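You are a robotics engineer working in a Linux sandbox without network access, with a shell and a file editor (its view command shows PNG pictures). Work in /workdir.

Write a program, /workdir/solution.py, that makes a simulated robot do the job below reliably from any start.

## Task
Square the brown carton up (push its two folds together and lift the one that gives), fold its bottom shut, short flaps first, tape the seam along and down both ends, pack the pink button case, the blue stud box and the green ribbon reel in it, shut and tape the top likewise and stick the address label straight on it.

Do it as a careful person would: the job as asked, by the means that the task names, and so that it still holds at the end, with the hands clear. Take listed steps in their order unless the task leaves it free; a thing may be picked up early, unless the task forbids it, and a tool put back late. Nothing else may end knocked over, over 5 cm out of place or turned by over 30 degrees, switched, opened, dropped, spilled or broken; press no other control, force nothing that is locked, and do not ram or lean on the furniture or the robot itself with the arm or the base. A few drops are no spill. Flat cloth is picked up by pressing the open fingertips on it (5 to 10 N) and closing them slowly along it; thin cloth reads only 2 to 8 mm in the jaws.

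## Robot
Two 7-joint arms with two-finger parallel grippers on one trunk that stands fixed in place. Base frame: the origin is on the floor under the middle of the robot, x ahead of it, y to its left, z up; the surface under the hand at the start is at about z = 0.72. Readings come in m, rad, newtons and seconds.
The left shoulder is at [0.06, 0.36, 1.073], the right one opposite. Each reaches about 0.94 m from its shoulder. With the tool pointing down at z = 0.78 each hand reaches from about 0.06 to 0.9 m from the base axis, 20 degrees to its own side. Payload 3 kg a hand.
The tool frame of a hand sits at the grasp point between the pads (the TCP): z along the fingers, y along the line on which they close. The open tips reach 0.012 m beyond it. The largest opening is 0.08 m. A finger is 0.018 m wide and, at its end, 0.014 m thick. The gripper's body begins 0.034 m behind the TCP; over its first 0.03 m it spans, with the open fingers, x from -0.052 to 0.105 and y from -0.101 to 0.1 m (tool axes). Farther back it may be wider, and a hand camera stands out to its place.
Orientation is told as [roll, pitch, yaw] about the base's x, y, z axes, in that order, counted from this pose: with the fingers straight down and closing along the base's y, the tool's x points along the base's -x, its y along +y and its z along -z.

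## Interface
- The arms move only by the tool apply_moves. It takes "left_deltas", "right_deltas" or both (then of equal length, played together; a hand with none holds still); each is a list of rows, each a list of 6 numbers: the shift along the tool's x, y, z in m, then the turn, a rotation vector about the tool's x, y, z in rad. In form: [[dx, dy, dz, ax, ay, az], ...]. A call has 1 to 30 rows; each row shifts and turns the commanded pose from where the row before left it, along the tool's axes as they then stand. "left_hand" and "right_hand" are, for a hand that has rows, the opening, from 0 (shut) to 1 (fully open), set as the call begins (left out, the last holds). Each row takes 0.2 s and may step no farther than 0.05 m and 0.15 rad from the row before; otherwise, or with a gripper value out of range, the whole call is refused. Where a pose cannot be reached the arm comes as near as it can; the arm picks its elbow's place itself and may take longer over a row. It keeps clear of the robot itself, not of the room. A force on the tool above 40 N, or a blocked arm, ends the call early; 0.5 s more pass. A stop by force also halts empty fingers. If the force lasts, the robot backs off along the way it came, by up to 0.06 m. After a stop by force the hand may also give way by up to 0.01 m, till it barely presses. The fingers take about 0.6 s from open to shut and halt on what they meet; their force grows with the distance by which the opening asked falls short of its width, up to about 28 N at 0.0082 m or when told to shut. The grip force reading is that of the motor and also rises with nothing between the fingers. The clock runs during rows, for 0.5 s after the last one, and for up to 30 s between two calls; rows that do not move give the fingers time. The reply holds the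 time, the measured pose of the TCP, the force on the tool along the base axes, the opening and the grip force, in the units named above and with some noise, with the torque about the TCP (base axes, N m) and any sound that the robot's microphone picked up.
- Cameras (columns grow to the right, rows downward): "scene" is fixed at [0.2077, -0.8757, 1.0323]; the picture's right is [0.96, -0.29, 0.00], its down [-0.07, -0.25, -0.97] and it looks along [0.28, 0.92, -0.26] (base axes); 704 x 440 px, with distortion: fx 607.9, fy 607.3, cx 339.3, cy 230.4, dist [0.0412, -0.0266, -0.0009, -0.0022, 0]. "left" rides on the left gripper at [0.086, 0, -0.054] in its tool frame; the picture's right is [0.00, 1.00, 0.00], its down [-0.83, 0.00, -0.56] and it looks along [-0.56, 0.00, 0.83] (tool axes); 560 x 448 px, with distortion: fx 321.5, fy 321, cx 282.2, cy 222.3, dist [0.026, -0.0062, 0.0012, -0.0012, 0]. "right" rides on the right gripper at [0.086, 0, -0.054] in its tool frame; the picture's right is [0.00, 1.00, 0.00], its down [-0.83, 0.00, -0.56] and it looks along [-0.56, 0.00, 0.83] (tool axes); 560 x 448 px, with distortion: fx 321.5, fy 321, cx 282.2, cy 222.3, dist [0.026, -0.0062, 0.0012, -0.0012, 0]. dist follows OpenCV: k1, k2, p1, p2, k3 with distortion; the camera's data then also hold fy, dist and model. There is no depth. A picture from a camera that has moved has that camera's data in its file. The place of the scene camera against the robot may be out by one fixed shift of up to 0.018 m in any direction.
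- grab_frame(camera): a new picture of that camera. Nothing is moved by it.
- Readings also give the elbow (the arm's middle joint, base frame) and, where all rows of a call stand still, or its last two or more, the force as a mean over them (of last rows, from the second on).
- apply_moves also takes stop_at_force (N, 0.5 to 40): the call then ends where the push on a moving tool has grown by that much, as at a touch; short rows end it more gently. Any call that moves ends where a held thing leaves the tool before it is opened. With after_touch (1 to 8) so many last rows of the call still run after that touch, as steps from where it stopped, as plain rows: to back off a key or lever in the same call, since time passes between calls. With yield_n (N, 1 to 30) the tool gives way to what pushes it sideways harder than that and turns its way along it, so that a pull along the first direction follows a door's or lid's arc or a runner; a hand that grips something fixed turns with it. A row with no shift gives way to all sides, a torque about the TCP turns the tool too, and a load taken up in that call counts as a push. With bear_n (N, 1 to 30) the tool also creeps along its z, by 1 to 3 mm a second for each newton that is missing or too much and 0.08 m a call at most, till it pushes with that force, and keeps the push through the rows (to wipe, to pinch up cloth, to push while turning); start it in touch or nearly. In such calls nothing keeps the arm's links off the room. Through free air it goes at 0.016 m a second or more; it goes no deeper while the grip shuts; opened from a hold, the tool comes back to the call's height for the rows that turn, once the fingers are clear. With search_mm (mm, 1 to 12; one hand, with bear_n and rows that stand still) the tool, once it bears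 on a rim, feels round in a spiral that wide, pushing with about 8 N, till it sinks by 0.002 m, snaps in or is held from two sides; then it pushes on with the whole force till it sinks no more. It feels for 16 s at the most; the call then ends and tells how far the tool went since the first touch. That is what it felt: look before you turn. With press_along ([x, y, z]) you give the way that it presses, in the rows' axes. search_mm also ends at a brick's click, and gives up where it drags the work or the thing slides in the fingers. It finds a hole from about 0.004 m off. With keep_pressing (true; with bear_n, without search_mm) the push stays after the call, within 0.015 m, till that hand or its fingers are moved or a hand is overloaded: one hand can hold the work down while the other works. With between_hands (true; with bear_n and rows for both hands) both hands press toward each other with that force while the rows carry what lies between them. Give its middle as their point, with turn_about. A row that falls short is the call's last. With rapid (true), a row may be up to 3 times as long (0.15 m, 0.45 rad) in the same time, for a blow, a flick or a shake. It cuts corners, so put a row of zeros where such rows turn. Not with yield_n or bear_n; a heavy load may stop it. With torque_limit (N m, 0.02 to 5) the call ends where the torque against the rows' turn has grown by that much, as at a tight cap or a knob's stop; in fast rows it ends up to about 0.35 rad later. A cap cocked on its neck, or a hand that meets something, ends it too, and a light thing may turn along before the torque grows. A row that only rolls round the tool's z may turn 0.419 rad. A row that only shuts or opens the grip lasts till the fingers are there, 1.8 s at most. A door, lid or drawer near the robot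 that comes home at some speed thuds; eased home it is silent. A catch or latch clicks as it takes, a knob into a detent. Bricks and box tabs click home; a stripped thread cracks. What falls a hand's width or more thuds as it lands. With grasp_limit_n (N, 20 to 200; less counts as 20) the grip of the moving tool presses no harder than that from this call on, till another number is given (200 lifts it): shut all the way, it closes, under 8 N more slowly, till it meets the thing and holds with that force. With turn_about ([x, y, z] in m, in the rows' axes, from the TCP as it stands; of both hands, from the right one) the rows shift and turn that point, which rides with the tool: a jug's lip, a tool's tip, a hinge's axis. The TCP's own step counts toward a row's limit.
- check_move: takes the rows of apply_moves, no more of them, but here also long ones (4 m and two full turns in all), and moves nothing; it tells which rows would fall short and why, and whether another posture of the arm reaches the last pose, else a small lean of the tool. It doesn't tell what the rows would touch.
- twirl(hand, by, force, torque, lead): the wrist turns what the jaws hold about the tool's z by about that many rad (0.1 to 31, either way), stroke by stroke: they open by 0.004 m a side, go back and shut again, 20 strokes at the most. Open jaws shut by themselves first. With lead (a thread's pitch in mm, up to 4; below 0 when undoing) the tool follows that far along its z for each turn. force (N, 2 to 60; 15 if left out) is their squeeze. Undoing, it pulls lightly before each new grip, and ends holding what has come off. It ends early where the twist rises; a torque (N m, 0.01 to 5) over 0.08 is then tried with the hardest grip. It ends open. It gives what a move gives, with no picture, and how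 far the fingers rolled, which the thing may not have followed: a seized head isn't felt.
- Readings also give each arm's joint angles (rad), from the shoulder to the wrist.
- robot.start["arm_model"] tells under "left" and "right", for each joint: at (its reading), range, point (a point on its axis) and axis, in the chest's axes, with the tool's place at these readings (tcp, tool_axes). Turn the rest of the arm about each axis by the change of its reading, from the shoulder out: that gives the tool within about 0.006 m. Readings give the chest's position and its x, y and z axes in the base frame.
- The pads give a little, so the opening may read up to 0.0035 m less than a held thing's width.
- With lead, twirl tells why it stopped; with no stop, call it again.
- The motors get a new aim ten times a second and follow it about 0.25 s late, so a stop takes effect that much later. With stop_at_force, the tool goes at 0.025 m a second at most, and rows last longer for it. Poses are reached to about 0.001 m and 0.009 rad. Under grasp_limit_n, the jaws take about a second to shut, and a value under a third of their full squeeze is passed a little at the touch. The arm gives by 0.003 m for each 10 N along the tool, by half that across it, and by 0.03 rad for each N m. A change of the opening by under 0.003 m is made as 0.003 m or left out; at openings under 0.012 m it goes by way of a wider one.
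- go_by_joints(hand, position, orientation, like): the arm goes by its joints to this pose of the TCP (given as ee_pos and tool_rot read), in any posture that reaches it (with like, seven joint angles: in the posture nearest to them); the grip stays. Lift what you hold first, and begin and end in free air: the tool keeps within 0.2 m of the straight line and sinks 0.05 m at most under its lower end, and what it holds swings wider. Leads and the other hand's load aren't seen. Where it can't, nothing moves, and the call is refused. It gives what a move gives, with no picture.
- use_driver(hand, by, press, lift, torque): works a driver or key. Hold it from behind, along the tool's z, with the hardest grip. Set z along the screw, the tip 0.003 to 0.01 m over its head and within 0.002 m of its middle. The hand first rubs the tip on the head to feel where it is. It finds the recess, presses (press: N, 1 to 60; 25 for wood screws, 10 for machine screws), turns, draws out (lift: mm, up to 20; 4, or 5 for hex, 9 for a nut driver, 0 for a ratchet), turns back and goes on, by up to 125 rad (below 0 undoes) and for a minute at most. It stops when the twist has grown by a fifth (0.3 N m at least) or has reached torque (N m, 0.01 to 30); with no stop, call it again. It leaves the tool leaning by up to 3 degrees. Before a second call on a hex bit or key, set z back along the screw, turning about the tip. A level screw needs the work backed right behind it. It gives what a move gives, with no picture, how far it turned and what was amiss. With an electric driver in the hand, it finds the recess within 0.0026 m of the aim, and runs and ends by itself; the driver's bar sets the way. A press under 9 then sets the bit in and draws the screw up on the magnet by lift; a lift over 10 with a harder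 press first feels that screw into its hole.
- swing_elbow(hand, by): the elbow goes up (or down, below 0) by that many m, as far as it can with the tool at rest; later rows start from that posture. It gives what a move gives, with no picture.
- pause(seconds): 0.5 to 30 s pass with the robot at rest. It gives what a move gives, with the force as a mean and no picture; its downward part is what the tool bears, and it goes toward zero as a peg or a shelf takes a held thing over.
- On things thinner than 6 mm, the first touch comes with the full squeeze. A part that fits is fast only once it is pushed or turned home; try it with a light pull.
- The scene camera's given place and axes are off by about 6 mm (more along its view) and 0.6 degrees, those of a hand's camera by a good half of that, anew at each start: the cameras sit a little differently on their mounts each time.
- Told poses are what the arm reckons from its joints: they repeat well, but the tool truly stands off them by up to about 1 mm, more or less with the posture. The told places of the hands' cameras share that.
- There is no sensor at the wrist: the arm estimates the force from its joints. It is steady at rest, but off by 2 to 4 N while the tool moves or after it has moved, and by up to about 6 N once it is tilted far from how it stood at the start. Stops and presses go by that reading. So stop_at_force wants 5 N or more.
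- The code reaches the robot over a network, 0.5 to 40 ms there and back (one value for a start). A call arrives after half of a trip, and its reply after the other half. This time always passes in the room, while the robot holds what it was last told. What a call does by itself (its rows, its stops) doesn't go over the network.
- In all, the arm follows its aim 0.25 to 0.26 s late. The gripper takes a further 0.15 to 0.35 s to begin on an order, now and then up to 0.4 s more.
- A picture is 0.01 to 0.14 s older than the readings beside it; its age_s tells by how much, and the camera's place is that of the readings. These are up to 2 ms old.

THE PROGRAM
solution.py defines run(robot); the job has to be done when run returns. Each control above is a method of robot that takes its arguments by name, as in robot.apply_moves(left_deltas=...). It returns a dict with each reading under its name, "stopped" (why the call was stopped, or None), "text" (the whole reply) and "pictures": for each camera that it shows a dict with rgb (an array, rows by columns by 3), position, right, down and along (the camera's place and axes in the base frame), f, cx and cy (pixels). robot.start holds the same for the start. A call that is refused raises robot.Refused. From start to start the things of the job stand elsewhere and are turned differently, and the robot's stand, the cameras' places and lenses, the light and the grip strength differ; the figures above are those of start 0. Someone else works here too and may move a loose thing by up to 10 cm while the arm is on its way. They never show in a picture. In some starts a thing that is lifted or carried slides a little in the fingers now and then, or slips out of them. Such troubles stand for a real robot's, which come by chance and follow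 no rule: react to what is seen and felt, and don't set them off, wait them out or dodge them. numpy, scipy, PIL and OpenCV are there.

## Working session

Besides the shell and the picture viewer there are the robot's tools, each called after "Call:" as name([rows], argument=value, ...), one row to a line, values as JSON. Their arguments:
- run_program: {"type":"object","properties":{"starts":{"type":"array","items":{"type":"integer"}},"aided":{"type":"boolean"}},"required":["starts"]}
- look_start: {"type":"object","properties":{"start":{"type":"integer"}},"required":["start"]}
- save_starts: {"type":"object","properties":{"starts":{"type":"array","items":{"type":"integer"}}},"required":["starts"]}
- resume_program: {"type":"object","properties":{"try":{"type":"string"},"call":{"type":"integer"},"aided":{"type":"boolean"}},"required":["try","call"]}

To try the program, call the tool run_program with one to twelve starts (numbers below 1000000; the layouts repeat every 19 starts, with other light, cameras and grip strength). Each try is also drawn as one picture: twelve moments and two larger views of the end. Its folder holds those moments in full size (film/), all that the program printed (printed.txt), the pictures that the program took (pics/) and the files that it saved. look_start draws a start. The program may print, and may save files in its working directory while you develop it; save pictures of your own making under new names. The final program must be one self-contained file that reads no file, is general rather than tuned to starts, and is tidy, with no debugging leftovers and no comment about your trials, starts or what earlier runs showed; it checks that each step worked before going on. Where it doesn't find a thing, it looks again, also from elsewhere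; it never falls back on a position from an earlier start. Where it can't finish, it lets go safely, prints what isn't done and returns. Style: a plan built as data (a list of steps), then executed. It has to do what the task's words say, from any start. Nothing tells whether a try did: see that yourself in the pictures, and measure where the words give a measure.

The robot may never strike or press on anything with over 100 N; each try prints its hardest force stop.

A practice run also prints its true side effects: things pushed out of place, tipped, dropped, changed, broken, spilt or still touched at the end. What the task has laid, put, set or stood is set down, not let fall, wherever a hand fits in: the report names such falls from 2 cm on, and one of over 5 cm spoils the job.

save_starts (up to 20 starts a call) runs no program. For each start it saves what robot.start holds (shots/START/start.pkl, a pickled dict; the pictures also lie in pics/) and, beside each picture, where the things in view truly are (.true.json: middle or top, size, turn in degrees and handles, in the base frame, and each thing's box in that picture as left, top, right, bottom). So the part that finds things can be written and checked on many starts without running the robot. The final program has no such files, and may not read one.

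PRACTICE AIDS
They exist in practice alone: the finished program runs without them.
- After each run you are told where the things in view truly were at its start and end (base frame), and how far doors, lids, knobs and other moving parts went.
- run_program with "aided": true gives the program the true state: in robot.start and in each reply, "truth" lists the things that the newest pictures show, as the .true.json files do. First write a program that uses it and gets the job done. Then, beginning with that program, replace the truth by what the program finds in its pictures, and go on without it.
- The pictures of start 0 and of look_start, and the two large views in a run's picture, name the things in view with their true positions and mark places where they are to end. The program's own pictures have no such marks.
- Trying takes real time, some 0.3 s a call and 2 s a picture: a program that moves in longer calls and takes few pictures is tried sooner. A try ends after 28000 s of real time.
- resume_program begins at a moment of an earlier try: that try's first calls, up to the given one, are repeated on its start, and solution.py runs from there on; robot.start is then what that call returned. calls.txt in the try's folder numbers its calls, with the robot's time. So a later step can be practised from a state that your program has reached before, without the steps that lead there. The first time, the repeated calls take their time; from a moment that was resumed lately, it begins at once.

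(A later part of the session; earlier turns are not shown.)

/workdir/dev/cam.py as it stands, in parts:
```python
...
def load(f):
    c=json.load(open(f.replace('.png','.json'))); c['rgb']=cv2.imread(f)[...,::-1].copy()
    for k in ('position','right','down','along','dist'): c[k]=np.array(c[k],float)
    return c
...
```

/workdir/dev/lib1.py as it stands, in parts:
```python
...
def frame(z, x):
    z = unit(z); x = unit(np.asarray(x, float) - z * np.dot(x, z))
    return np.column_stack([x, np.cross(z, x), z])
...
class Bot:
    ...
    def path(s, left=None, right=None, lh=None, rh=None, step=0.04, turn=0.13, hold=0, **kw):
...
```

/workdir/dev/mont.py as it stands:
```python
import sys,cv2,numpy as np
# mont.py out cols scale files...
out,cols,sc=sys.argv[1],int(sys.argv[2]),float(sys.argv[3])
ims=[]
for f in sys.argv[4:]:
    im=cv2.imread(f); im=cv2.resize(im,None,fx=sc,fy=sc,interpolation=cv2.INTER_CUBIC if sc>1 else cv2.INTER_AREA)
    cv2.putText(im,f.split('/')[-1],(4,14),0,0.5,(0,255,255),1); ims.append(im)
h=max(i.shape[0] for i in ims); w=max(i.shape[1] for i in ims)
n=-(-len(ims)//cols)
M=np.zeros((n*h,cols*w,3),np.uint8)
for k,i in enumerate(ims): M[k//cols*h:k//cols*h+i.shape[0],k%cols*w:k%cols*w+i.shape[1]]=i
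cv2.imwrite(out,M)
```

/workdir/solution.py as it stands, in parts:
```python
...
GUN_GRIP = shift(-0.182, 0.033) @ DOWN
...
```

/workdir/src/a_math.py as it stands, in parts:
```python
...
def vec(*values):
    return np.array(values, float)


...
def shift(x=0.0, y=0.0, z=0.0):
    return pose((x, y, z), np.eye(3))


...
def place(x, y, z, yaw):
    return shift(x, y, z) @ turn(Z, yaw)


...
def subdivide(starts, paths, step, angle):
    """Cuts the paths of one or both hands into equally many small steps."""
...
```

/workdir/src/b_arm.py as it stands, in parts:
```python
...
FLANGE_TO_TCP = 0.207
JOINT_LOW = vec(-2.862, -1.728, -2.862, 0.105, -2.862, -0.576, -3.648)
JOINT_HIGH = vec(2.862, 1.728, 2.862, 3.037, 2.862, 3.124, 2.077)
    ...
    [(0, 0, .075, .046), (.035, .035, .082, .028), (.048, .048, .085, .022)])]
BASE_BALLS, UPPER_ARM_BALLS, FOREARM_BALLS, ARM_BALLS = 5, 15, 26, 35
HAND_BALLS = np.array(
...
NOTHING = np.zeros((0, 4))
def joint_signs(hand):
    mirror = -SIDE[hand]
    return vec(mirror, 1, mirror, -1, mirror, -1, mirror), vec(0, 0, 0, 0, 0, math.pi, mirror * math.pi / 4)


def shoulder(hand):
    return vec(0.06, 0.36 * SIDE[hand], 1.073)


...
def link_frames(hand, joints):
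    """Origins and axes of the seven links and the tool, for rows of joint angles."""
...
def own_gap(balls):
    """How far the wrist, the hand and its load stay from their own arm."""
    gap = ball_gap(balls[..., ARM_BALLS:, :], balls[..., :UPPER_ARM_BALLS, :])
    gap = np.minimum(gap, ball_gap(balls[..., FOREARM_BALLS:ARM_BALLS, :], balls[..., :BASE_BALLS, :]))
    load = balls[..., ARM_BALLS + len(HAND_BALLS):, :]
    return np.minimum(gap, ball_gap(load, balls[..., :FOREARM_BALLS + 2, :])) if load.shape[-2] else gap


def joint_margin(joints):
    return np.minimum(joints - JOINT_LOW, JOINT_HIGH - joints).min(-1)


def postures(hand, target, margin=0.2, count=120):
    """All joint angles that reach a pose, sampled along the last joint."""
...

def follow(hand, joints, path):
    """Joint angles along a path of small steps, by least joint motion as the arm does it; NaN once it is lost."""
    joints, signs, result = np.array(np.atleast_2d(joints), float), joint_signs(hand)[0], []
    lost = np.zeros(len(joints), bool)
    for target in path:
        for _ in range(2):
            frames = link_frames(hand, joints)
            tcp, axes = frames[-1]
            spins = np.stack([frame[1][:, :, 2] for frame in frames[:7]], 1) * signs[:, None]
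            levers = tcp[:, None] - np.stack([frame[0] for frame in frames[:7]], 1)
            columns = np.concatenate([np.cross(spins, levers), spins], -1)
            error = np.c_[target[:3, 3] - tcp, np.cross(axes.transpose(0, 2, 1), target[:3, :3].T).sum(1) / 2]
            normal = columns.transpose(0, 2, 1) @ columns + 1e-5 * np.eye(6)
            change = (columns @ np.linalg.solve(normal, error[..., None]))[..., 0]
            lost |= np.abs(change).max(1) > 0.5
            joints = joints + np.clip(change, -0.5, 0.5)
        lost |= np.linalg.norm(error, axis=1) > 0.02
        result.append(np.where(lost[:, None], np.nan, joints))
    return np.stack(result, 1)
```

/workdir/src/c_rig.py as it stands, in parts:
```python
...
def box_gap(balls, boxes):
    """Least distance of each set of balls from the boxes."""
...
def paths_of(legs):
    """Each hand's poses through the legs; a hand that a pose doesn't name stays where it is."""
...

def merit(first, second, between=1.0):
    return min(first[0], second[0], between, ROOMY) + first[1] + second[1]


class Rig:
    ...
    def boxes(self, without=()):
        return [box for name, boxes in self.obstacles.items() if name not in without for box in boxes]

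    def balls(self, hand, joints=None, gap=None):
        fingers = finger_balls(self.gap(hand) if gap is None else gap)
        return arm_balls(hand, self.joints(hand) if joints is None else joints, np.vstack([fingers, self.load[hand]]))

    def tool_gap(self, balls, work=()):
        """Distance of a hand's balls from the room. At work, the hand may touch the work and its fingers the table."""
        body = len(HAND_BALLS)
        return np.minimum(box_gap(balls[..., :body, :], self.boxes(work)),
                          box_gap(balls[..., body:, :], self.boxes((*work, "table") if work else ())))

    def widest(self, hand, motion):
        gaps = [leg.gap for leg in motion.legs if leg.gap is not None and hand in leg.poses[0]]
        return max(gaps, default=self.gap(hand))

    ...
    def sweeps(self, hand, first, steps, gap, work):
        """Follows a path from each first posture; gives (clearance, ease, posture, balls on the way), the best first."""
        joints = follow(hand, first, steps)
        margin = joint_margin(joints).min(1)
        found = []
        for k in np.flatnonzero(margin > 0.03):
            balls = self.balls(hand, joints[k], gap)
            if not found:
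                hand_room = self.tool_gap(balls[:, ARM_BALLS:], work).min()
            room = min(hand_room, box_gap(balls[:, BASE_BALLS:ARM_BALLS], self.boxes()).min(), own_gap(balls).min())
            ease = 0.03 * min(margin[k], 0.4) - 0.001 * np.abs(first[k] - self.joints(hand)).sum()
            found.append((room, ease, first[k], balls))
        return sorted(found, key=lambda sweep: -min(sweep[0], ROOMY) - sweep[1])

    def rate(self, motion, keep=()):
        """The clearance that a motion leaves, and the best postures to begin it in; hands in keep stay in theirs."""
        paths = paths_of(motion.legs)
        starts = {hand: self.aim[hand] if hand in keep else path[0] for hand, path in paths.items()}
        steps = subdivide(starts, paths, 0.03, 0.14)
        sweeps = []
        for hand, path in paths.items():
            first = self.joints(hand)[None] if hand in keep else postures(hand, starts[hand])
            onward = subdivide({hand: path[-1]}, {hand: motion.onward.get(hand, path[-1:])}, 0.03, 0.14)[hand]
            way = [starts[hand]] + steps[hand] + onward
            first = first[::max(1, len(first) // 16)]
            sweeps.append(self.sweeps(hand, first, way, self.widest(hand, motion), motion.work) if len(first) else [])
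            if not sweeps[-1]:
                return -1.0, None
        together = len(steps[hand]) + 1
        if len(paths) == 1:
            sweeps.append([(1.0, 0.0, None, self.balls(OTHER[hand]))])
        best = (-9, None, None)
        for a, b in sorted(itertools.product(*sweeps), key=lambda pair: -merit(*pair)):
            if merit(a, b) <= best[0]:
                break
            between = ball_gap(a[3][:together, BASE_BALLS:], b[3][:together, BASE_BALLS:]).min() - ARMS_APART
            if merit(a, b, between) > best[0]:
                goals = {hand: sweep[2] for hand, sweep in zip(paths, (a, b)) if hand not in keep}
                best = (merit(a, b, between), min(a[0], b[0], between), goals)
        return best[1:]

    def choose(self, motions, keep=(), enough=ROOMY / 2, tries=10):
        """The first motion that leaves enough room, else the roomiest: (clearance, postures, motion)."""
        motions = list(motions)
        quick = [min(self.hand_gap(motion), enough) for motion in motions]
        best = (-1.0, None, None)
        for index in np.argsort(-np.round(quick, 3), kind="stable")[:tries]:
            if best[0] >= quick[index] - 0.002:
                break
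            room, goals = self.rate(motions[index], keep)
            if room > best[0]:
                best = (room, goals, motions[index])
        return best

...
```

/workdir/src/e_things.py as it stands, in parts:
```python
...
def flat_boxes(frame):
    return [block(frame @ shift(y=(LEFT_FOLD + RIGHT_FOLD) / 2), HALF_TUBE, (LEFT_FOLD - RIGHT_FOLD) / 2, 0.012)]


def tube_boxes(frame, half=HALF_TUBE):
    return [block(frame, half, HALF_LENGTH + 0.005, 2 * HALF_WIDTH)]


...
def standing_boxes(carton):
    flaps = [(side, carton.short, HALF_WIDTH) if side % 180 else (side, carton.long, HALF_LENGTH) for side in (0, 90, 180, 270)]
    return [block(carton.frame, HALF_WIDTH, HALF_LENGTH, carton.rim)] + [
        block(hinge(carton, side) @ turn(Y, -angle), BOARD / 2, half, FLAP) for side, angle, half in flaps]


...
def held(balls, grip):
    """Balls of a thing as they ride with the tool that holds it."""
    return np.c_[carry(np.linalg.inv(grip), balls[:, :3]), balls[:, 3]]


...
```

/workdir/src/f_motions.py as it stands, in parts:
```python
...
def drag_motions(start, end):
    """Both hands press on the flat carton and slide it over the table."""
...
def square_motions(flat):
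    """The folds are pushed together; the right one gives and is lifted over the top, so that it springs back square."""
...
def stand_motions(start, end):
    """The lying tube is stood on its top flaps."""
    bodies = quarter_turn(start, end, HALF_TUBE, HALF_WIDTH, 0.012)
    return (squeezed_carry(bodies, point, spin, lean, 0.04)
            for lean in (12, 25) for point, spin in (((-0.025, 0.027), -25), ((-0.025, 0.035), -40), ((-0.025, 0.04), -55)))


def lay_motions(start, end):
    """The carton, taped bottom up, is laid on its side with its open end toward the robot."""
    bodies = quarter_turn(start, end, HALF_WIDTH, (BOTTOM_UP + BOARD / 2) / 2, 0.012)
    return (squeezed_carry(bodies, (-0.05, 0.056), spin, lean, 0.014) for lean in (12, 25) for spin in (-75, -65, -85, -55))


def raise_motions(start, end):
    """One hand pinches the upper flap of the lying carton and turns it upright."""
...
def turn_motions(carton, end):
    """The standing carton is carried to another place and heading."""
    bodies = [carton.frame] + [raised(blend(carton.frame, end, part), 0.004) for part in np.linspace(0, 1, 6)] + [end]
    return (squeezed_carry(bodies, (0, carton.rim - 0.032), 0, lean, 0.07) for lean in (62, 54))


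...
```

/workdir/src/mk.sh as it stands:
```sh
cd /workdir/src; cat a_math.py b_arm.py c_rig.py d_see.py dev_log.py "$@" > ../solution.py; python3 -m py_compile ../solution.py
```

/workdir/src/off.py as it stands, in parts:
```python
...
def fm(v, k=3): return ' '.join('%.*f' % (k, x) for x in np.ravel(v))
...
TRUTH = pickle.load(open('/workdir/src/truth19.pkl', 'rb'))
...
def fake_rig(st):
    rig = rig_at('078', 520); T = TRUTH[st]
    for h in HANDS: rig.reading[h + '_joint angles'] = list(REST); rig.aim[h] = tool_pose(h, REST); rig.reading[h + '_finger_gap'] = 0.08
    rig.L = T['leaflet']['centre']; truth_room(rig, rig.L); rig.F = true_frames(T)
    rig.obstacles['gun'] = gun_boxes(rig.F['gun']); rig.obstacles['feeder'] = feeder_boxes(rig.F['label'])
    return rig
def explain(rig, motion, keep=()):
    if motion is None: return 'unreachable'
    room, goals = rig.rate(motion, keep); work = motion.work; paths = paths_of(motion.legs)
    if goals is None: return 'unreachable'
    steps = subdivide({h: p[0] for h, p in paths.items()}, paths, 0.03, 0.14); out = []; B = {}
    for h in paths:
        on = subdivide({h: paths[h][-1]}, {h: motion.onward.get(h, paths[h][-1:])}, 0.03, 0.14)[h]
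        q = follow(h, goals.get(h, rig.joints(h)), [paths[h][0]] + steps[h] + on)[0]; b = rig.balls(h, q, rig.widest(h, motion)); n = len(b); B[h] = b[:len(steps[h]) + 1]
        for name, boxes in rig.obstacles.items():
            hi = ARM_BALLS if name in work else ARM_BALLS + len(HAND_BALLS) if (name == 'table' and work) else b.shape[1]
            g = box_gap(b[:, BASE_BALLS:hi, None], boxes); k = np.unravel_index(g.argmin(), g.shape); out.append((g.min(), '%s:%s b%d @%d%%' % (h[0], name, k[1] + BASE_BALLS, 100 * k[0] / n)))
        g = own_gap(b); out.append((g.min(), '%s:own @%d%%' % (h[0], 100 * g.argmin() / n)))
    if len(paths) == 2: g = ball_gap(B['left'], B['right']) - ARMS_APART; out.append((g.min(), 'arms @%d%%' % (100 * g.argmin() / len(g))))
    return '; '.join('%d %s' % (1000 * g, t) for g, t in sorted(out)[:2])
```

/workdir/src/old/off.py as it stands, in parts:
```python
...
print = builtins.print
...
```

```bash
cd /workdir/src; cat >> off.py <<'E'
def why(rig, motion):
    paths = paths_of(motion.legs); steps = subdivide({h: p[0] for h, p in paths.items()}, paths, 0.03, 0.14)
    for h in paths:
        first = postures(h, paths[h][0])
        if not len(first): print('  ', h, 'no start; reachable poses:', ''.join('x' if len(postures(h, p)) else '.' for p in paths[h])); continue
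        q = follow(h, first[::max(1, len(first) // 40)], [paths[h][0]] + steps[h]); m = np.nan_to_num(joint_margin(q), nan=-9); ok = (m > 0.03).cumprod(1).sum(1); k = ok.argmax() if ok.max() < q.shape[1] else m.min(1).argmax()
        j = min(ok[k], q.shape[1] - 1)
        print('  ', h, len(first), 'starts; %d/%d steps; margin %.2f' % (ok[k], q.shape[1], m[k].min()), fm(q[k, 0], 2), '->', fm(q[k, j - 1], 2), ''.join('x' if len(postures(h, p)) else '.' for p in paths[h]))
E
cat > /tmp/t.py <<'E'
exec(open('/workdir/src/off.py').read())
rig=fake_rig(8); S=place(0.42,-0.11,0.72,0); T=place(0.39,-0.15,0.72,-38); F=place(0.364,-0.1,0.72,0)
for tag,m in (('drag',drag_motions(rig.F['flat'],F)),('square',square_motions(F)),('stand',stand_motions(F,S)),('turn',turn_motions(Standing(S,BOTTOM_UP,90,50),T)),('lay',lay_motions(S,S)),('raise',raise_motions(S,S))):
    print(tag); why(rig,next(m))
E
python3 /tmp/t.py; grep -c . /workdir/runs/024_start8/calls.txt; grep "q=" /workdir/runs/0{12,13,14,15,16,17}_start8/log.txt 2>/dev/null | head -5 | cut -c1-200
```

```text
drag
   left 61 starts; 16/16 steps; margin 0.61 -0.57 0.82 1.35 2.43 -1.14 0.90 0.09 -> -0.31 0.91 1.21 2.26 -1.19 0.92 0.12 xxxxxxxxx
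   right 6 starts; 16/16 steps; margin 0.16 2.25 1.45 -1.56 2.81 1.54 1.45 0.98 -> 2.14 1.48 -1.45 2.87 1.66 1.45 0.84 xxxxxxxx.
square
   left 63 starts; 41/41 steps; margin 0.44 -0.76 1.04 1.42 2.50 -1.36 0.93 0.09 -> -1.02 1.01 1.69 2.60 -1.16 1.01 -0.05 xxxxxxxxxxxxxxxxxxxxxxxxxx
   right no start; reachable poses: .xxxxxx..........xxxxxxx.x
stand
   left 54 starts; 34/34 steps; margin 0.29 2.01 -1.09 -1.70 2.75 1.91 0.31 -0.67 -> 2.20 -0.88 -1.87 2.44 1.13 0.74 1.70 xxxxxxxxxxxxxxxxxx
   right no start; reachable poses: .xxxxxxxxxxxxxxxxx
turn
   left 37 starts; 21/21 steps; margin 0.52 -0.78 -0.61 1.38 2.52 1.38 1.00 1.25 -> -1.43 -0.67 1.89 2.02 1.18 1.33 0.83 xxxxxxxxxxxxxx
   right 47 starts; 12/21 steps; margin -0.26 1.97 0.96 -1.95 2.70 1.33 1.52 0.76 -> 2.31 0.98 -1.76 3.00 1.80 1.20 1.06 xxxxxxxxx.....
lay
   left 46 starts; 34/34 steps; margin 0.29 -1.15 0.95 1.49 2.74 2.02 0.55 -1.52 -> -0.93 0.96 1.31 2.43 1.18 0.49 0.81 xxxxxxxxxxxxxxxxxx
   right no start; reachable poses: .xxxxxxxxxxxxxxxxx
raise
   left 28 starts; 31/31 steps; margin 0.21 0.43 0.51 0.87 2.68 -2.49 1.73 1.21 -> -0.43 0.82 1.16 2.16 -0.77 0.40 -0.41 xxxxxxxxxxxxxxxxx
91
/workdir/runs/012_start8/log.txt:  [1] l p=[0.4506 0.2499 1.0002] e=[ 0.6 -0.1  0.2] 0.1d F=[ 1.  -2.7 -1.4] g=0.08 q=[ 0.27 -0.35 -0.07  2.66  0.32  0.81 -1.59]
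/workdir/runs/012_start8/log.txt:  [2] l p=[0.3802 0.1231 0.8899] e=[ 0.2  0.2 -0.3] 0.2d F=[-0.7 -1.8 -1. ] g=0.08 q=[ 0.54 -0.11  0.12  2.79  0.65  0.36 -1.51]
/workdir/runs/012_start8/log.txt:  [3] r p=[ 0.3753 -0.0057  0.9751] e=[-0.6 -0.2  0.1] 0.3d F=[ 3.   3.3 -1.5] g=0.0218 q=[ 0.56  0.08 -0.1   2.68  1.96  1.42  0.18]
/workdir/runs/012_start8/log.txt:  [5] r p=[ 0.3755 -0.0055  0.9348] e=[-0.4 -0.  -0.2] 0.3d F=[ 3.4  2.3 -1.1] g=0.0218 q=[ 0.55  0.21 -0.1   2.64  1.97  1.48  0.1 ]
/workdir/runs/012_start8/log.txt:  [6] r p=[ 0.3757 -0.0049  0.9281] e=[-0.2  0.6  3.6] 0.3d F=[2.3 3.5 8.6] g=0.0218 q=[ 0.55  0.24 -0.09  2.63  1.97  1.48  0.08]
```

```bash
cd /workdir/src; python3 - <<'E'
s=open('b_arm.py').read()
s=s.replace("BASE_BALLS, UPPER_ARM_BALLS, FOREARM_BALLS, ARM_BALLS = 5, 15, 26, 35","BASE_BALLS, UPPER_ARM_BALLS, FOREARM_BALLS, WRIST_BALLS, ARM_BALLS = 5, 15, 26, 32, 35")
open('b_arm.py','w').write(s)
s=open('c_rig.py').read()
s=s.replace('''                hand_room = self.tool_gap(balls[:, ARM_BALLS:], work).min()
            room = min(hand_room, box_gap(balls[:, BASE_BALLS:ARM_BALLS], self.boxes()).min(), own_gap(balls).min())
''','''                hand_room = min(self.tool_gap(balls[:, ARM_BALLS:], work).min(),
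                                box_gap(balls[:, WRIST_BALLS:ARM_BALLS], self.boxes(work)).min())
            room = min(hand_room, box_gap(balls[:, BASE_BALLS:WRIST_BALLS], self.boxes()).min(), own_gap(balls).min())
''')
s=s.replace('''def merit(''','''def with_lead_in(motion):
    """Where a first pose is too near the shoulder to be taken by the joints, the motion begins farther out."""
    first = {hand: path[0] for hand, path in paths_of(motion.legs).items()}
    entry = dict(first)
    for hand, target in first.items():
        outward = (target @ shift(z=-FLANGE_TO_TCP))[:2, 3] - shoulder(hand)[:2]
        for distance in (0, 0.025, 0.05, 0.075):
            entry[hand] = shift(*outward * distance / np.linalg.norm(outward)) @ target
            if len(postures(hand, entry[hand])) >= 30:
                break
        else:
            entry[hand] = target
    return motion._replace(legs=[motion.legs[0]._replace(poses=[entry, first] + motion.legs[0].poses)] + motion.legs[1:])


def merit(''')
s=s.replace('''            room, goals = self.rate(motions[index], keep)
            if room > best[0]:
                best = (room, goals, motions[index])''','''            motion = motions[index] if keep else with_lead_in(motions[index])
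            room, goals = self.rate(motion, keep)
            if room > best[0]:
                best = (room, goals, motion)''')
s=s.replace("if leg.gap is not None and hand in leg.poses[0]]","if leg.gap is not None and hand in leg.poses[-1]]")
open('c_rig.py','w').write(s)
s=open('off.py').read()
s=s.replace("hi = ARM_BALLS if name in work","hi = WRIST_BALLS if name in work")
s+='''
def ev(rig, boxes, motions, gun=False, **k):
    rig.obstacles['carton'] = boxes; g = rig.obstacles['gun']
    if gun: rig.load['right'] = held(GUN_BALLS, GUN_GRIP); del rig.obstacles['gun']; rig.reading['right_finger_gap'] = 0.022
    r, q, m = rig.choose(motions, **k); rig.last = (m, explain(rig, m) if getattr(rig, 'loud', 0) else '')
    rig.load['right'] = NOTHING; rig.obstacles['gun'] = g; rig.reading['right_finger_gap'] = 0.08
    return r
def sv(rig, c, f, *a, **k): return ev(rig, standing_boxes(c), f(c, *a), **k)
def grid(title, xs, ys, fs):
    print(title, '  cols y =', fm(ys, 2))
    for x in xs: print('  x=%.2f ' % x + ' | '.join(' '.join(('%3d' % max(-99, 1000 * r) if r > -0.9 else '  .') for r in (f(x, y) for y in ys)) for f in fs), flush=True)
'''
open('off.py','w').write(s)
E
cat > /tmp/t.py <<'E'
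exec(open('/workdir/src/off.py').read())
for st in map(int,sys.argv[1:]):
    rig=fake_rig(st); L=rig.L; P=lambda x,y,a=0: place(x,y,0.72,a); ys=L[1]+vec(-0.05,0,0.05,0.1,0.15); xs=(0.37,0.41,0.45,0.49,0.53); k=dict(enough=0.04)
    print('start',st,L)
    grid('square | stand | lay | raise',xs,ys,[lambda x,y: ev(rig,flat_boxes(P(x,y)),square_motions(P(x,y)),**k), lambda x,y: ev(rig,tube_boxes(P(x,y)),stand_motions(P(x,y),P(x,y)),**k),
        lambda x,y: ev(rig,standing_boxes(Standing(P(x,y),BOTTOM_UP,90,90)),lay_motions(P(x,y),P(x,y)),**k), lambda x,y: ev(rig,tube_boxes(P(x,y),0.085),raise_motions(P(x,y),P(x,y)),tries=16,**k)])
    grid('tuckB | tuckU | closeB | closeU | spread',xs,ys,[lambda x,y: sv(rig,Standing(P(x,y),BOTTOM_UP,0,0),tuck_motions,**k),lambda x,y: sv(rig,Standing(P(x,y),UPRIGHT,0,-55),tuck_motions,**k),
        lambda x,y: sv(rig,Standing(P(x,y),BOTTOM_UP,90,0),close_motions,tries=16,**k),lambda x,y: sv(rig,Standing(P(x,y),UPRIGHT,90,-55),close_motions,tries=16,**k),lambda x,y: sv(rig,Standing(P(x,y),UPRIGHT,0,0),spread_motions,tries=16,**k)])
E
export OMP_NUM_THREADS=1; time (python3 /tmp/t.py 8 > /tmp/a.txt & python3 /tmp/t.py 5 > /tmp/b.txt; wait); cat /tmp/a.txt /tmp/b.txt
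```

```text
start 8 [0.743, -0.11, 0.853]
square | stand | lay | raise   cols y = -0.16 -0.11 -0.06 -0.01 0.04
  x=0.37 -22 -60  -3  15 -43 |  18  29  12  12  26 |  20   .   .   .   . | -34 -75 -99 -99 -99
  x=0.41 -20 -12 -11 -56 -29 |  14  37  11  10  10 |  11   9  11  16  23 | -31 -55 -63 -67 -99
  x=0.45 -29 -97 -39 -77 -29 |  21  15  22  22  22 |  29  22   3  22   5 |  -9 -27 -60 -60 -60
  x=0.49 -28 -32 -29 -20 -37 |  19  16  20  22  22 |  25  22  22  22  28 |  12 -20 -20 -20 -12
  x=0.53 -35 -32 -33 -33 -47 |  13  14  12   6   8 |  17  22  22  22  28 |  41  41  19  19  23
tuckB | tuckU | closeB | closeU | spread   cols y = -0.16 -0.11 -0.06 -0.01 0.04
  x=0.37  27  26  26  26  26 |  26  26  26  27  26 |   7 -31 -34 -34 -34 | -14 -45 -54 -54 -54 |   9   9  -8  -8  -8
  x=0.41  27  26  27  27  26 |  26  26  26  27  26 |  28   6   5   5   5 | -16 -16 -16 -16 -16 |  20   2  23  34   0
  x=0.45  26  27  26  27  27 |  20  26  26  22  26 |  32  28  28  26  19 | -12 -16 -16 -15 -16 |  23  15  16  16  10
  x=0.49  27  26  27  27  26 |   9  26  23  -7  -1 |  32  32  32  28  32 | -16 -16 -16 -16 -16 |  20  19  10  -8  -2
  x=0.53  26  26  26  26  26 |  10  26  14  -7  -7 |  13  13  13  13  13 | -16 -16   .   .   . |   0  -7   0  -1  -8
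start 5 [0.743, -0.31, 0.853]
square | stand | lay | raise   cols y = -0.36 -0.31 -0.26 -0.21 -0.16
  x=0.37 -23 -42 -99 -14 -13 |   9  25  32  43  43 |   .  28  37  37  37 | -23 -16 -17 -28 -34
  x=0.41 -20 -23 -14 -24  22 |   7  18  15  24  26 |   8  19  31  31  39 |  -6  -9  -8  -8 -31
  x=0.45 -13 -35 -29 -14 -19 |  21  32  29  22  22 |   8  18  18  34  37 |  41  -1  15   0  -9
  x=0.49 -12 -27 -17 -15 -27 |  19  29  29  22  22 |   3   0   9  22  24 |  41  26  27  24  12
  x=0.53 -22 -34 -26 -16 -27 |   1  15  16  22  22 |  15  15  22  22  24 |  41  41  39  41  41
tuckB | tuckU | closeB | closeU | spread   cols y = -0.36 -0.31 -0.26 -0.21 -0.16
  x=0.37  26  26  27  27  27 |  26  24  26  26  26 | -29 -13   8  24   7 | -84 -49  -5   8 -14 | -24  -8  23  38   9
  x=0.41  26  26  26  26  27 |  23  26  27  26  26 |   0  12  28  32  28 | -50 -28 -16 -16 -16 |   9  10  21  38  20
  x=0.45  26  26  26  26  26 |   9  25  26  26  27 |   8  28  32  32  32 | -17 -12 -12 -12 -12 |  12  27  16  16  23
  x=0.49  26  26  26  26  27 |   9  20  26  26  26 |  19  28  32  31  32 | -19 -16 -16 -17 -16 |  12  27  27   9  20
  x=0.53  26  26  27  26  26 |   9  26  26  -1   0 |  13  13  23  32  13 | -16 -18 -16 -16 -16 |   0  -1   0   0   0
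real	2m2.245s
user	3m39.342s
sys	0m0.374s
```

```bash
cat > /tmp/t.py <<'E'
exec(open('/workdir/src/off.py').read())
P=lambda x,y,a=0: place(x,y,0.72,a); k=dict(enough=0.04)
for st,pts in ((8,((0.37,-0.1),(0.41,-0.06),(0.45,-0.06),(0.49,-0.01))),(5,((0.41,-0.21),(0.45,-0.21)))):
  rig=fake_rig(st); rig.loud=1
  for x,y in pts:
    ev(rig,flat_boxes(P(x,y)),square_motions(P(x,y)),**k); print(st,x,y,'square',rig.last[1]); m=rig.last[0]
    if m: print('      ',{h:fm(q,2) for h,q in rig.rate(m)[1].items()})
rig=fake_rig(8); rig.loud=1
for x,y in ((0.42,-0.1),(0.46,-0.1),(0.46,-0.05)):
    ev(rig,tube_boxes(P(x,y),0.085),raise_motions(P(x,y),P(x,y)),tries=16,**k); print(x,y,'raise',rig.last[1])
    sv(rig,Standing(P(x,y),UPRIGHT,90,-55),close_motions,tries=24,**k); print(x,y,'closeU',rig.last[1])
    sv(rig,Standing(P(x,y),UPRIGHT,0,0),spread_motions,tries=24,**k); print(x,y,'spread',rig.last[1])
    ev(rig,standing_boxes(Standing(P(x,y),BOTTOM_UP,90,90)),lay_motions(P(x,y),P(x,y)),**k); print(x,y,'lay',rig.last[1])
    ev(rig,tube_boxes(P(x,y)),stand_motions(P(x,y),P(x,y)),**k); print(x,y,'stand',rig.last[1])
E
python3 /tmp/t.py; grep -h "rate\|^ *(" /workdir/runs/063_start8/log.txt | head -12; head -12 /workdir/runs/063_start8/log.txt | cut -c1-150
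```

```text
8 0.37 -0.1 square -91 r:stand b19 @75%; -12 r:gun b41 @22%
       {'left': '-0.64 0.62 1.29 2.53 -1.01 0.57 -0.09', 'right': '1.51 1.11 -1.59 2.69 1.49 1.48 0.40'}
8 0.41 -0.06 square -11 r:gun b41 @18%; -4 r:stand b13 @75%
       {'left': '0.37 0.13 0.32 2.60 0.21 0.34 -1.08', 'right': '-1.51 -0.65 1.58 2.68 1.32 1.05 0.58'}
8 0.45 -0.06 square -39 r:stand b13 @75%; -15 r:gun b49 @20%
       {'left': '-0.10 0.25 0.69 2.49 -0.11 0.38 -0.90', 'right': '-1.56 -0.74 1.62 2.63 1.36 1.13 0.58'}
8 0.49 -0.01 square -20 l:feeder b54 @22%; -10 r:gun b49 @18%
       {'left': '-0.14 0.25 0.61 2.46 -0.05 0.41 -1.08', 'right': '0.69 0.13 -0.54 2.57 0.85 0.57 0.98'}
5 0.41 -0.21 square -24 arms @76%; -4 r:gun b41 @18%
       {'left': '0.65 0.36 0.24 2.25 0.02 0.44 -0.72', 'right': '1.16 0.47 -1.52 2.64 1.04 0.97 0.36'}
5 0.45 -0.21 square -14 r:gun b49 @18%; 15 l:feeder b46 @18%
       {'left': '0.53 0.43 0.31 2.15 -0.06 0.49 -0.72', 'right': '-0.58 0.08 0.21 2.59 0.51 0.66 0.76'}
0.42 -0.1 raise -57 l:stand b30 @0%; 41 l:table b41 @17%
0.42 -0.1 closeU -16 arms @68%; -4 l:stand b30 @21%
0.42 -0.1 spread 38 arms @30%; 41 r:leaflet b53 @62%
0.42 -0.1 lay 3 l:feeder b34 @78%; 21 r:clutter b30 @84%
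0.42 -0.1 stand 32 l:feeder b42 @84%; 40 r:table b35 @28%
0.46 -0.1 raise -50 l:stand b30 @0%; 41 l:table b35 @17%
0.46 -0.1 closeU -17 l:stand b20 @21%; -16 arms @68%
0.46 -0.1 spread 8 arms @17%; 11 r:leaflet b30 @62%
0.46 -0.1 lay 22 l:feeder b34 @82%; 46 r:gun b34 @23%
0.46 -0.1 stand 29 l:feeder b42 @83%; 40 r:table b35 @24%
0.46 -0.05 raise -50 l:stand b30 @0%; 41 l:table b35 @17%
0.46 -0.05 closeU -16 arms @68%; -10 l:stand b20 @21%
0.46 -0.05 spread 8 arms @0%; 11 r:leaflet b30 @62%
0.46 -0.05 lay 18 l:feeder b35 @82%; 51 l:own @15%
0.46 -0.05 stand 22 l:feeder b35 @81%; 40 r:table b35 @24%
    (40, (180, 0), (0, 0)) 0.049 -0.028
    (40, (180, 0), (0, 180)) -0.011 -0.011
    (40, (180, 0), (180, 0)) 0.049 0.014
    (40, (180, 0), (180, 180)) -0.011 -0.011
    (40, (0, 180), (0, 0)) 0.049 -1.000
    (40, (0, 180), (0, 180)) 0.049 -1.000
    (40, (0, 180), (180, 0)) -0.011 -1.000
    (40, (0, 180), (180, 180)) -0.011 -1.000
    (40, (180, 0), (0, 0)) 0.049 -0.028
    (40, (180, 0), (0, 180)) -0.011 -0.011
    (40, (180, 0), (180, 0)) 0.049 0.014
    (40, (180, 0), (180, 180)) -0.011 -0.011
    (40, (0, 180), (0, 0)) 0.049 -1.000
    (40, (0, 180), (0, 180)) 0.049 -1.000
    (40, (0, 180), (180, 0)) -0.011 -1.000
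    (40, (0, 180), (180, 180)) -0.011 -1.000
[40, (180, 0), (180, 0)]
* 413 in bb=90 bt=-59 bw=93 fb=90 ft=-59 lb=90 lt=85 lw=87 rt=84 rw=87 [0.502, -0.108, 0.77] -89.0 90
* 418 bent bb=90 bt=90 bw=91 fb=90 ft=90 lb=90 lt=90 lw=89 rb=90 rt=90 rw=89 [0.508, -0.109, 0.77] -89.0 90
* 423 free bb=90 bt=48 bw=91 fb=90 ft=48 lb=90 lt=87 lw=89 rt=87 rw=89 [0.508, -0.109, 0.77] -89.0 90
```

```bash
cat > /tmp/t.py <<'E'
exec(open('/workdir/src/off.py').read())
P=lambda x,y,a=0: place(x,y,0.72,a)
rig=fake_rig(8)
for x,y,a in ((0.37,-0.055,0),(0.41,-0.04,0),(0.39,-0.04,12)):
    m=with_lead_in(next(square_motions(P(x,y,a)))); paths=paths_of(m.legs); h='right'; steps=subdivide({h:paths[h][0]},{h:paths[h]},0.03,0.14)[h]
    first=postures(h,paths[h][0]); first=first[::max(1,len(first)//14)]; q=follow(h,first,steps); print(x,y,a,fm(paths[h][0][:3,3]))
    for f,qq in zip(first,q):
        if np.isnan(qq).any(): print('   ',fm(f,2),'lost'); continue
        mg=np.minimum(qq-JOINT_LOW,JOINT_HIGH-qq); k=np.unravel_index(mg.argmin(),mg.shape); b=rig.balls(h,qq,0.048); g=box_gap(b[:,BASE_BALLS:],rig.obstacles['stand'])
        print('   ',fm(f,2),'margin %.2f j%d @%d'%(mg.min(),k[1]+1,100*k[0]/len(qq)),'stand %.3f @%d'%(g.min(),100*g.argmin()/len(g)), 'own %.3f'%own_gap(b).min())
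E
python3 /tmp/t.py; cd /workdir; grep -l "REFUSED" runs/*/log.txt | head; grep -h "REFUSED" runs/*/log.txt | cut -c1-330 | head -8
```

```text
0.37 -0.055 0 0.420 -0.329 0.858
    1.68 0.95 -1.59 2.72 1.47 1.31 0.53 margin 0.17 j4 @5 stand -0.075 @72 own 0.089
    1.75 0.35 -1.66 2.75 1.14 0.78 0.67 lost
    2.00 0.13 -1.94 2.78 0.93 0.60 0.80 lost
    -2.10 0.11 2.10 2.82 0.60 0.45 1.03 lost
    -1.90 0.20 1.86 2.83 0.41 0.41 1.16 lost
    -1.78 0.50 1.54 2.83 -0.42 0.41 1.74 lost
    -1.78 0.59 1.50 2.81 -0.61 0.46 1.88 lost
    -1.42 -0.47 1.51 2.74 1.22 0.89 0.62 lost
    -1.27 -0.19 1.34 2.77 1.00 0.65 0.76 lost
    -0.28 -0.06 0.32 2.79 0.79 0.53 0.89 lost
    1.04 -0.11 -1.04 2.82 0.60 0.45 1.03 lost
    1.24 -0.20 -1.28 2.83 0.41 0.41 1.16 lost
    1.36 -0.50 -1.60 2.83 -0.42 0.41 1.74 lost
    1.36 -0.59 -1.65 2.81 -0.61 0.46 1.88 lost
0.41 -0.04 0 0.435 -0.310 0.858
    1.69 1.11 -1.57 2.67 1.55 1.45 0.58 margin 0.29 j4 @2 stand -0.097 @72 own 0.126
    1.70 0.26 -1.58 2.71 1.08 0.70 0.76 lost
    2.55 0.02 -2.46 2.75 0.80 0.51 0.94 lost
    -1.68 0.14 1.73 2.78 0.54 0.42 1.12 lost
    -1.65 0.24 1.64 2.80 0.29 0.38 1.30 lost
    -1.64 0.34 1.58 2.80 0.04 0.36 1.47 lost
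    -1.64 0.43 1.52 2.80 -0.22 0.37 1.65 lost
    -1.65 0.53 1.47 2.78 -0.47 0.41 1.83 lost
    -1.45 -0.47 1.58 2.69 1.24 0.88 0.67 lost
    -1.37 -0.12 1.48 2.73 0.93 0.59 0.85 lost
    1.35 -0.07 -1.28 2.77 0.67 0.46 1.03 lost
    1.49 -0.19 -1.46 2.79 0.42 0.40 1.21 lost
    1.50 -0.29 -1.53 2.80 0.16 0.37 1.38 lost
    1.50 -0.38 -1.59 2.80 -0.09 0.36 1.56 lost
    1.49 -0.47 -1.65 2.79 -0.34 0.38 1.74 lost
    1.69 1.19 -1.57 2.67 1.59 1.52 0.58 margin 0.29 j4 @2 stand -0.103 @72 own 0.126
0.39 -0.04 12 0.446 -0.303 0.858
    1.63 0.88 -1.53 2.60 1.38 1.28 0.45 margin 0.40 j4 @52 stand -0.071 @72 own 0.141
    1.56 0.31 -1.44 2.64 1.01 0.80 0.62 lost
    1.20 0.06 -1.11 2.68 0.74 0.61 0.80 lost
    -1.33 0.11 1.38 2.70 0.49 0.52 0.98 lost
    -1.46 0.24 1.47 2.72 0.24 0.48 1.16 lost
    -1.51 0.35 1.46 2.73 -0.02 0.47 1.34 lost
    -1.54 0.46 1.44 2.72 -0.27 0.48 1.52 lost
    -1.56 0.59 1.42 2.70 -0.52 0.53 1.70 margin -0.35 j7 @72 stand 0.133 @72 own 0.134
    -1.59 0.76 1.41 2.67 -0.78 0.63 1.88 margin -0.54 j7 @72 stand 0.139 @72 own 0.134
    -1.56 -0.40 1.68 2.63 1.09 0.87 0.58 lost
    -1.75 -0.11 1.85 2.67 0.81 0.65 0.76 lost
    1.82 -0.11 -1.76 2.70 0.49 0.52 0.98 lost
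    1.68 -0.24 -1.68 2.72 0.24 0.48 1.16 lost
    1.64 -0.35 -1.68 2.73 -0.02 0.47 1.34 lost
    1.61 -0.46 -1.70 2.72 -0.27 0.48 1.52 lost
    1.58 -0.59 -1.72 2.70 -0.52 0.53 1.70 margin -0.35 j7 @72 stand 0.160 @77 own 0.103
    1.55 -0.76 -1.73 2.67 -0.78 0.63 1.88 margin -0.54 j7 @72 stand 0.173 @77 own 0.093
runs/067_start8/log.txt
runs/074_start8/log.txt
runs/078_start8/log.txt
runs/079_start8/log.txt
  REFUSED 442 the robot refused go_by_joints: it found no way there; nothing moved right 0.47 1.07 0.27 0.92 0.88 2.38 1.12
  REFUSED 474 the robot refused go_by_joints: it found no way there; nothing moved left -0.53 -1.48 1.32 2.07 0.25 1.09 1.01
  REFUSED 522 the robot refused go_by_joints: it found no way there; nothing moved right -1.12 -0.04 0.88 2.52 0.15 1.55 -0.09
  REFUSED 523 the robot refused go_by_joints: it found no way there; nothing moved right -0.20 -0.60 0.00 2.45 0.00 1.29 -0.20
  REFUSED 529 the robot refused go_by_joints: it found no way there; nothing moved left -0.99 -1.19 1.92 1.57 0.79 1.26 1.65
  REFUSED 534 the robot refused go_by_joints: it found no way there; nothing moved left -0.13 -0.51 1.45 1.52 0.19 1.09 1.21
```

```bash
cd /workdir; ls runs/070_start*/pics/035_scene.png runs/07*_start*/pics/000_scene.png | head -0; python3 dev/mont.py /tmp/m.png 4 0.55 $(for s in 1 2 3 4 5 6 7 8; do ls runs/070_start$s/pics/000_scene.png; done)
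```

```text
(no output)
```

View /tmp/m.png

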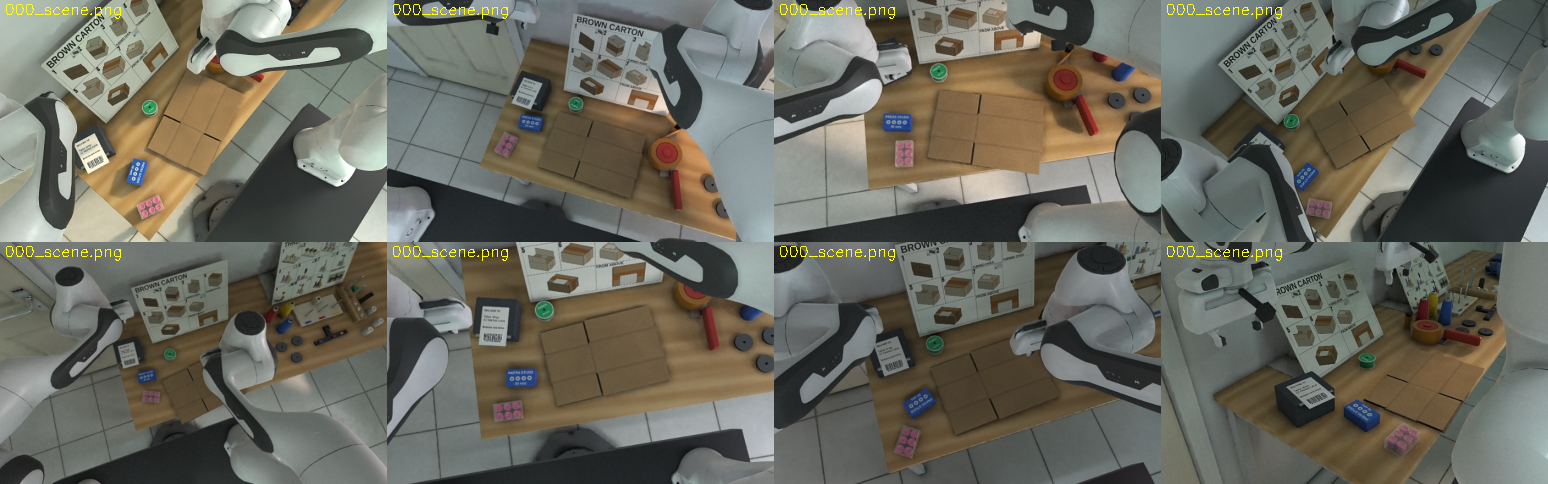

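```bash
cat > /tmp/t.py <<'E'
exec(open('/workdir/src/off.py').read())
P=lambda x,y,a=0: place(x,y,0.72,a)
m=with_lead_in(next(square_motions(P(0.37,-0.055,0)))); paths=paths_of(m.legs); h='right'; steps=subdivide({h:paths[h][0]},{h:paths[h]},0.03,0.14)[h]
q=follow(h,vec(-0.28,-0.06,0.32,2.79,0.79,0.53,0.89),steps)[0]
for s,qq in zip(steps,q): print(fm(s[:3,3]),'|',fm(qq,2), len(postures(h,s,0.03)))
E
python3 /tmp/t.py | head -42; cd /workdir; grep -h " r p=.*q=" runs/03[0-5]_start*/log.txt | cut -c1-170 | head -12; grep -h "STOP\|reach" runs/03[0-5]_start*/log.txt | cut -c1-200 | head
```

```text
0.420 -0.329 0.858 | -0.28 -0.06 0.32 2.79 0.80 0.53 0.89 61
0.395 -0.326 0.858 | -0.26 -0.12 0.33 2.86 0.85 0.53 0.86 64
0.370 -0.324 0.858 | -0.24 -0.19 0.34 2.94 0.90 0.53 0.84 84
0.370 -0.324 0.858 | -0.24 -0.19 0.34 2.94 0.90 0.53 0.84 84
0.370 -0.324 0.831 | -0.22 -0.06 0.33 2.91 1.01 0.44 0.73 108
0.370 -0.324 0.803 | -0.21 0.08 0.34 2.87 1.13 0.36 0.60 128
0.370 -0.324 0.776 | -0.22 0.21 0.35 2.81 1.27 0.29 0.44 145
0.370 -0.324 0.748 | -0.24 0.34 0.37 2.75 1.41 0.23 0.28 162
0.370 -0.324 0.737 | -0.24 0.39 0.37 2.72 1.47 0.21 0.21 173
0.370 -0.308 0.736 | -0.22 0.40 0.40 2.71 1.52 0.19 0.20 178
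0.370 -0.307 0.743 | -0.22 0.37 0.41 2.73 1.48 0.20 0.25 173
0.370 -0.306 0.755 | -0.21 0.31 0.41 2.76 1.42 0.22 0.33 161
0.370 -0.303 0.779 | -0.20 0.20 0.40 2.81 1.30 0.27 0.48 146
0.370 -0.294 0.802 | -0.17 0.09 0.41 2.86 1.21 0.32 0.62 132
0.370 -0.287 0.812 | -0.16 0.05 0.41 2.87 1.18 0.35 0.68 128
0.370 -0.287 0.812 | -0.16 0.05 0.41 2.87 1.18 0.35 0.68 128
0.370 -0.287 0.812 | -0.16 0.05 0.41 2.87 1.18 0.35 0.68 128
0.370 -0.280 0.822 | -0.15 0.00 0.42 2.88 1.15 0.37 0.74 123
0.370 -0.263 0.839 | -0.12 -0.07 0.45 2.90 1.10 0.41 0.85 113
0.370 -0.243 0.853 | -0.10 -0.13 0.48 2.90 1.08 0.44 0.95 104
0.370 -0.220 0.863 | -0.07 -0.16 0.52 2.89 1.07 0.45 1.03 92
0.370 -0.197 0.870 | -0.04 -0.17 0.55 2.87 1.07 0.45 1.10 94
0.370 -0.173 0.872 | -0.01 -0.15 0.59 2.85 1.07 0.42 1.16 89
0.370 -0.148 0.868 | -0.00 -0.10 0.66 2.82 0.95 0.36 1.34 91
0.370 -0.124 0.863 | -0.01 -0.04 0.72 2.79 0.75 0.30 1.57 80
0.370 -0.102 0.853 | nan nan nan nan nan nan nan 65
0.370 -0.082 0.840 | nan nan nan nan nan nan nan 56
0.370 -0.074 0.834 | nan nan nan nan nan nan nan 54
0.370 -0.077 0.850 | nan nan nan nan nan nan nan 51
0.370 -0.079 0.865 | nan nan nan nan nan nan nan 51
0.370 -0.105 0.876 | nan nan nan nan nan nan nan 59
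0.370 -0.130 0.887 | nan nan nan nan nan nan nan 64
0.370 -0.151 0.890 | nan nan nan nan nan nan nan 68
0.370 -0.173 0.892 | nan nan nan nan nan nan nan 76
0.370 -0.173 0.922 | nan nan nan nan nan nan nan 44
0.370 -0.173 0.952 | nan nan nan nan nan nan nan 38
0.370 -0.173 0.982 | nan nan nan nan nan nan nan 37
  [7] r p=0.372 -0.331 0.745 e=2.5 0.1 3.6 0.3d F=4.8 -0.5 10.6 g=0.0473 q=0.09 0.35 -0.01 2.90 -0.03 -0.11 1.68
  [7] r p=0.373 -0.306 0.745 e=2.7 -0.3 3.5 0.2d F=3.8 -1.0 10.2 g=0.0475 q=0.17 0.35 -0.02 2.89 -0.08 -0.11 1.80
  STOP 13 stopped in row 3 (left hand): the force on the tool passed its limit at 40 N (the readings
  STOP 12 stopped in row 5 (right hand): the force on the tool passed its limit at 40 N (the reading
```

```bash
cd /workdir/src; python3 - <<'E'
s=open('b_arm.py').read()
a=s.index('def follow(')
s=s[:a]+'''def joint_step(hand, joints, target):
    """A damped least-motion step toward a pose that spares joints at their limits; gives the joints and the former error."""
    frames = link_frames(hand, joints)
    tcp, axes = frames[-1]
    spins = np.stack([frame[1][:, :, 2] for frame in frames[:7]], 1) * joint_signs(hand)[0][:, None]
    levers = tcp[:, None] - np.stack([frame[0] for frame in frames[:7]], 1)
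    columns = np.concatenate([np.cross(spins, levers), spins], -1)
    error = np.c_[target[:3, 3] - tcp, np.cross(axes.transpose(0, 2, 1), target[:3, :3].T).sum(1) / 2]
    for _ in range(2):
        change = (columns @ np.linalg.solve(columns.transpose(0, 2, 1) @ columns + 2e-5 * np.eye(6), error[..., None]))[..., 0]
        change /= np.maximum(1, np.abs(change).max(1, keepdims=True) / 0.3)
        beyond = (joints + change < JOINT_LOW + 0.03) | (joints + change > JOINT_HIGH - 0.03)
        if not beyond.any():
            break
        columns[beyond] = 0
    return joints + change, np.linalg.norm(error * (1, 1, 1, 0.2, 0.2, 0.2), axis=1)


def follow(hand, joints, path):
    """Joint angles along a path of small steps, as the arm finds them, from each first posture that gets through."""
    ways = np.array(np.atleast_2d(joints), float)[:, None]
    for target in path:
        joints, error = joint_step(hand, ways[:, -1], target)
        for _ in range(4):
            far = error > 0.004
            if far.any():
                joints[far], error[far] = joint_step(hand, joints[far], target)
        ways = np.concatenate([ways, joints[:, None]], 1)[(error <= 0.004) & (joint_margin(joints) > 0)]
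        if not len(ways):
            break
    return ways
'''
open('b_arm.py','w').write(s)
s=open('c_rig.py').read()
a=s.index('        joints = follow(hand, first, steps)'); b=s.index('        return sorted(found')
s=s[:a]+'''        found = []
        for joints in follow(hand, first, steps):
            balls = self.balls(hand, joints, gap)
            if not found:
                hand_room = min(self.tool_gap(balls[:, ARM_BALLS:], work).min(),
                                box_gap(balls[:, WRIST_BALLS:ARM_BALLS], self.boxes(work)).min())
            room = min(hand_room, box_gap(balls[:, BASE_BALLS:WRIST_BALLS], self.boxes()).min(), own_gap(balls).min())
            margin, swing = joint_margin(joints).min(), np.abs(np.diff(joints, axis=0)).max()
            ease = (0.03 * min(margin, 0.4) + 0.1 * min(margin, 0.1) - 0.02 * max(swing - 0.4, 0)
                    - 0.001 * np.abs(joints[0] - self.joints(hand)).sum())
            found.append((room, ease, joints[0], balls))
'''+s[b:]
s=s.replace("            way = [starts[hand]] + steps[hand] + onward\n","")
s=s.replace("self.sweeps(hand, first, way, self.widest","self.sweeps(hand, first, steps[hand] + onward, self.widest")
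open('c_rig.py','w').write(s)
s=open('off.py').read()
s=s.replace("[paths[h][0]] + steps[h] + on)[0]","steps[h] + on)[0]")
a=s.index('def why('); b=s.index('def ev(')
s=s[:a]+s[b:]
s=s.replace("    if len(paths) == 2: g =","        mg = joint_margin(q).min(); sw = np.abs(np.diff(q, axis=0)).max(); extra = locals().get('extra', '') + (' [%s m%.2f s%.1f]' % (h[0], mg, sw) if mg < 0.1 or sw > 0.5 else '')\n    if len(paths) == 2: g =").replace("sorted(out)[:2])","sorted(out)[:2]) + extra")
open('off.py','w').write(s)
E
cat > /tmp/t.py <<'E'
exec(open('/workdir/src/off.py').read())
P=lambda x,y,a=0: place(x,y,0.72,a); k=dict(enough=0.04)
for st in (8,5,11):
  rig=fake_rig(st); rig.loud=1; gy=TRUTH[st]['red tape gun']['centre'][1]; x0=rig.L[0]-0.373
  for x,y,a in ((0,.345,0),(0,.37,0),(0.03,.37,-10),(0.03,.4,0),(0,.39,12),(0.07,.4,0)):
    t=time.time(); F=P(x0+x,gy+y,a); ev(rig,flat_boxes(F),square_motions(F),**k); print(st,fm(F[:2,3]),a,'square %.1fs'%(time.time()-t),rig.last[1])
E
python3 /tmp/t.py
```

```text
8 0.370 -0.056 0 square 0.4s -1 r:stand b18 @75%; -1 r:gun b41 @20%
8 0.370 -0.031 0 square 0.4s 13 r:gun b41 @20%; 15 r:stand b18 @75%
8 0.400 -0.031 -10 square 0.1s unreachable
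8 0.400 -0.001 0 square 0.4s 0 l:feeder b46 @18%; 24 r:gun b46 @18%
8 0.370 -0.011 12 square 0.3s 19 r:gun b50 @18%; 31 arms @76%
8 0.440 -0.001 0 square 0.3s -9 l:feeder b41 @18%; 19 r:gun b49 @18% [r m0.08 s0.5]
5 0.370 -0.234 0 square 0.4s -11 r:gun b41 @18%; -9 arms @76%
5 0.370 -0.209 0 square 0.3s 2 r:gun b41 @18%; 19 arms @81% [r m0.10 s0.2]
5 0.400 -0.209 -10 square 0.4s 7 arms @76%; 7 r:gun b41 @18%
5 0.400 -0.179 0 square 0.4s 22 r:gun b46 @18%; 34 l:feeder b41 @18%
5 0.370 -0.189 12 square 0.3s 3 r:gun b49 @18%; 23 arms @79%
5 0.440 -0.179 0 square 0.4s -3 l:feeder b41 @18%; 2 r:gun b49 @18%
11 0.470 -0.132 0 square 0.3s -10 r:gun b41 @18%; 3 arms @76%
11 0.470 -0.107 0 square 0.3s 2 r:gun b41 @18%; 9 arms @76%
11 0.500 -0.107 -10 square 0.3s 9 r:gun b41 @18%; 35 l:feeder b46 @18%
11 0.500 -0.077 0 square 0.3s 22 r:gun b46 @18%; 33 l:feeder b41 @18%
11 0.470 -0.087 12 square 0.3s 4 r:gun b49 @18%; 41 l:table b53 @20%
11 0.540 -0.077 0 square 0.3s -5 l:feeder b41 @18%; 4 r:gun b49 @18%
```

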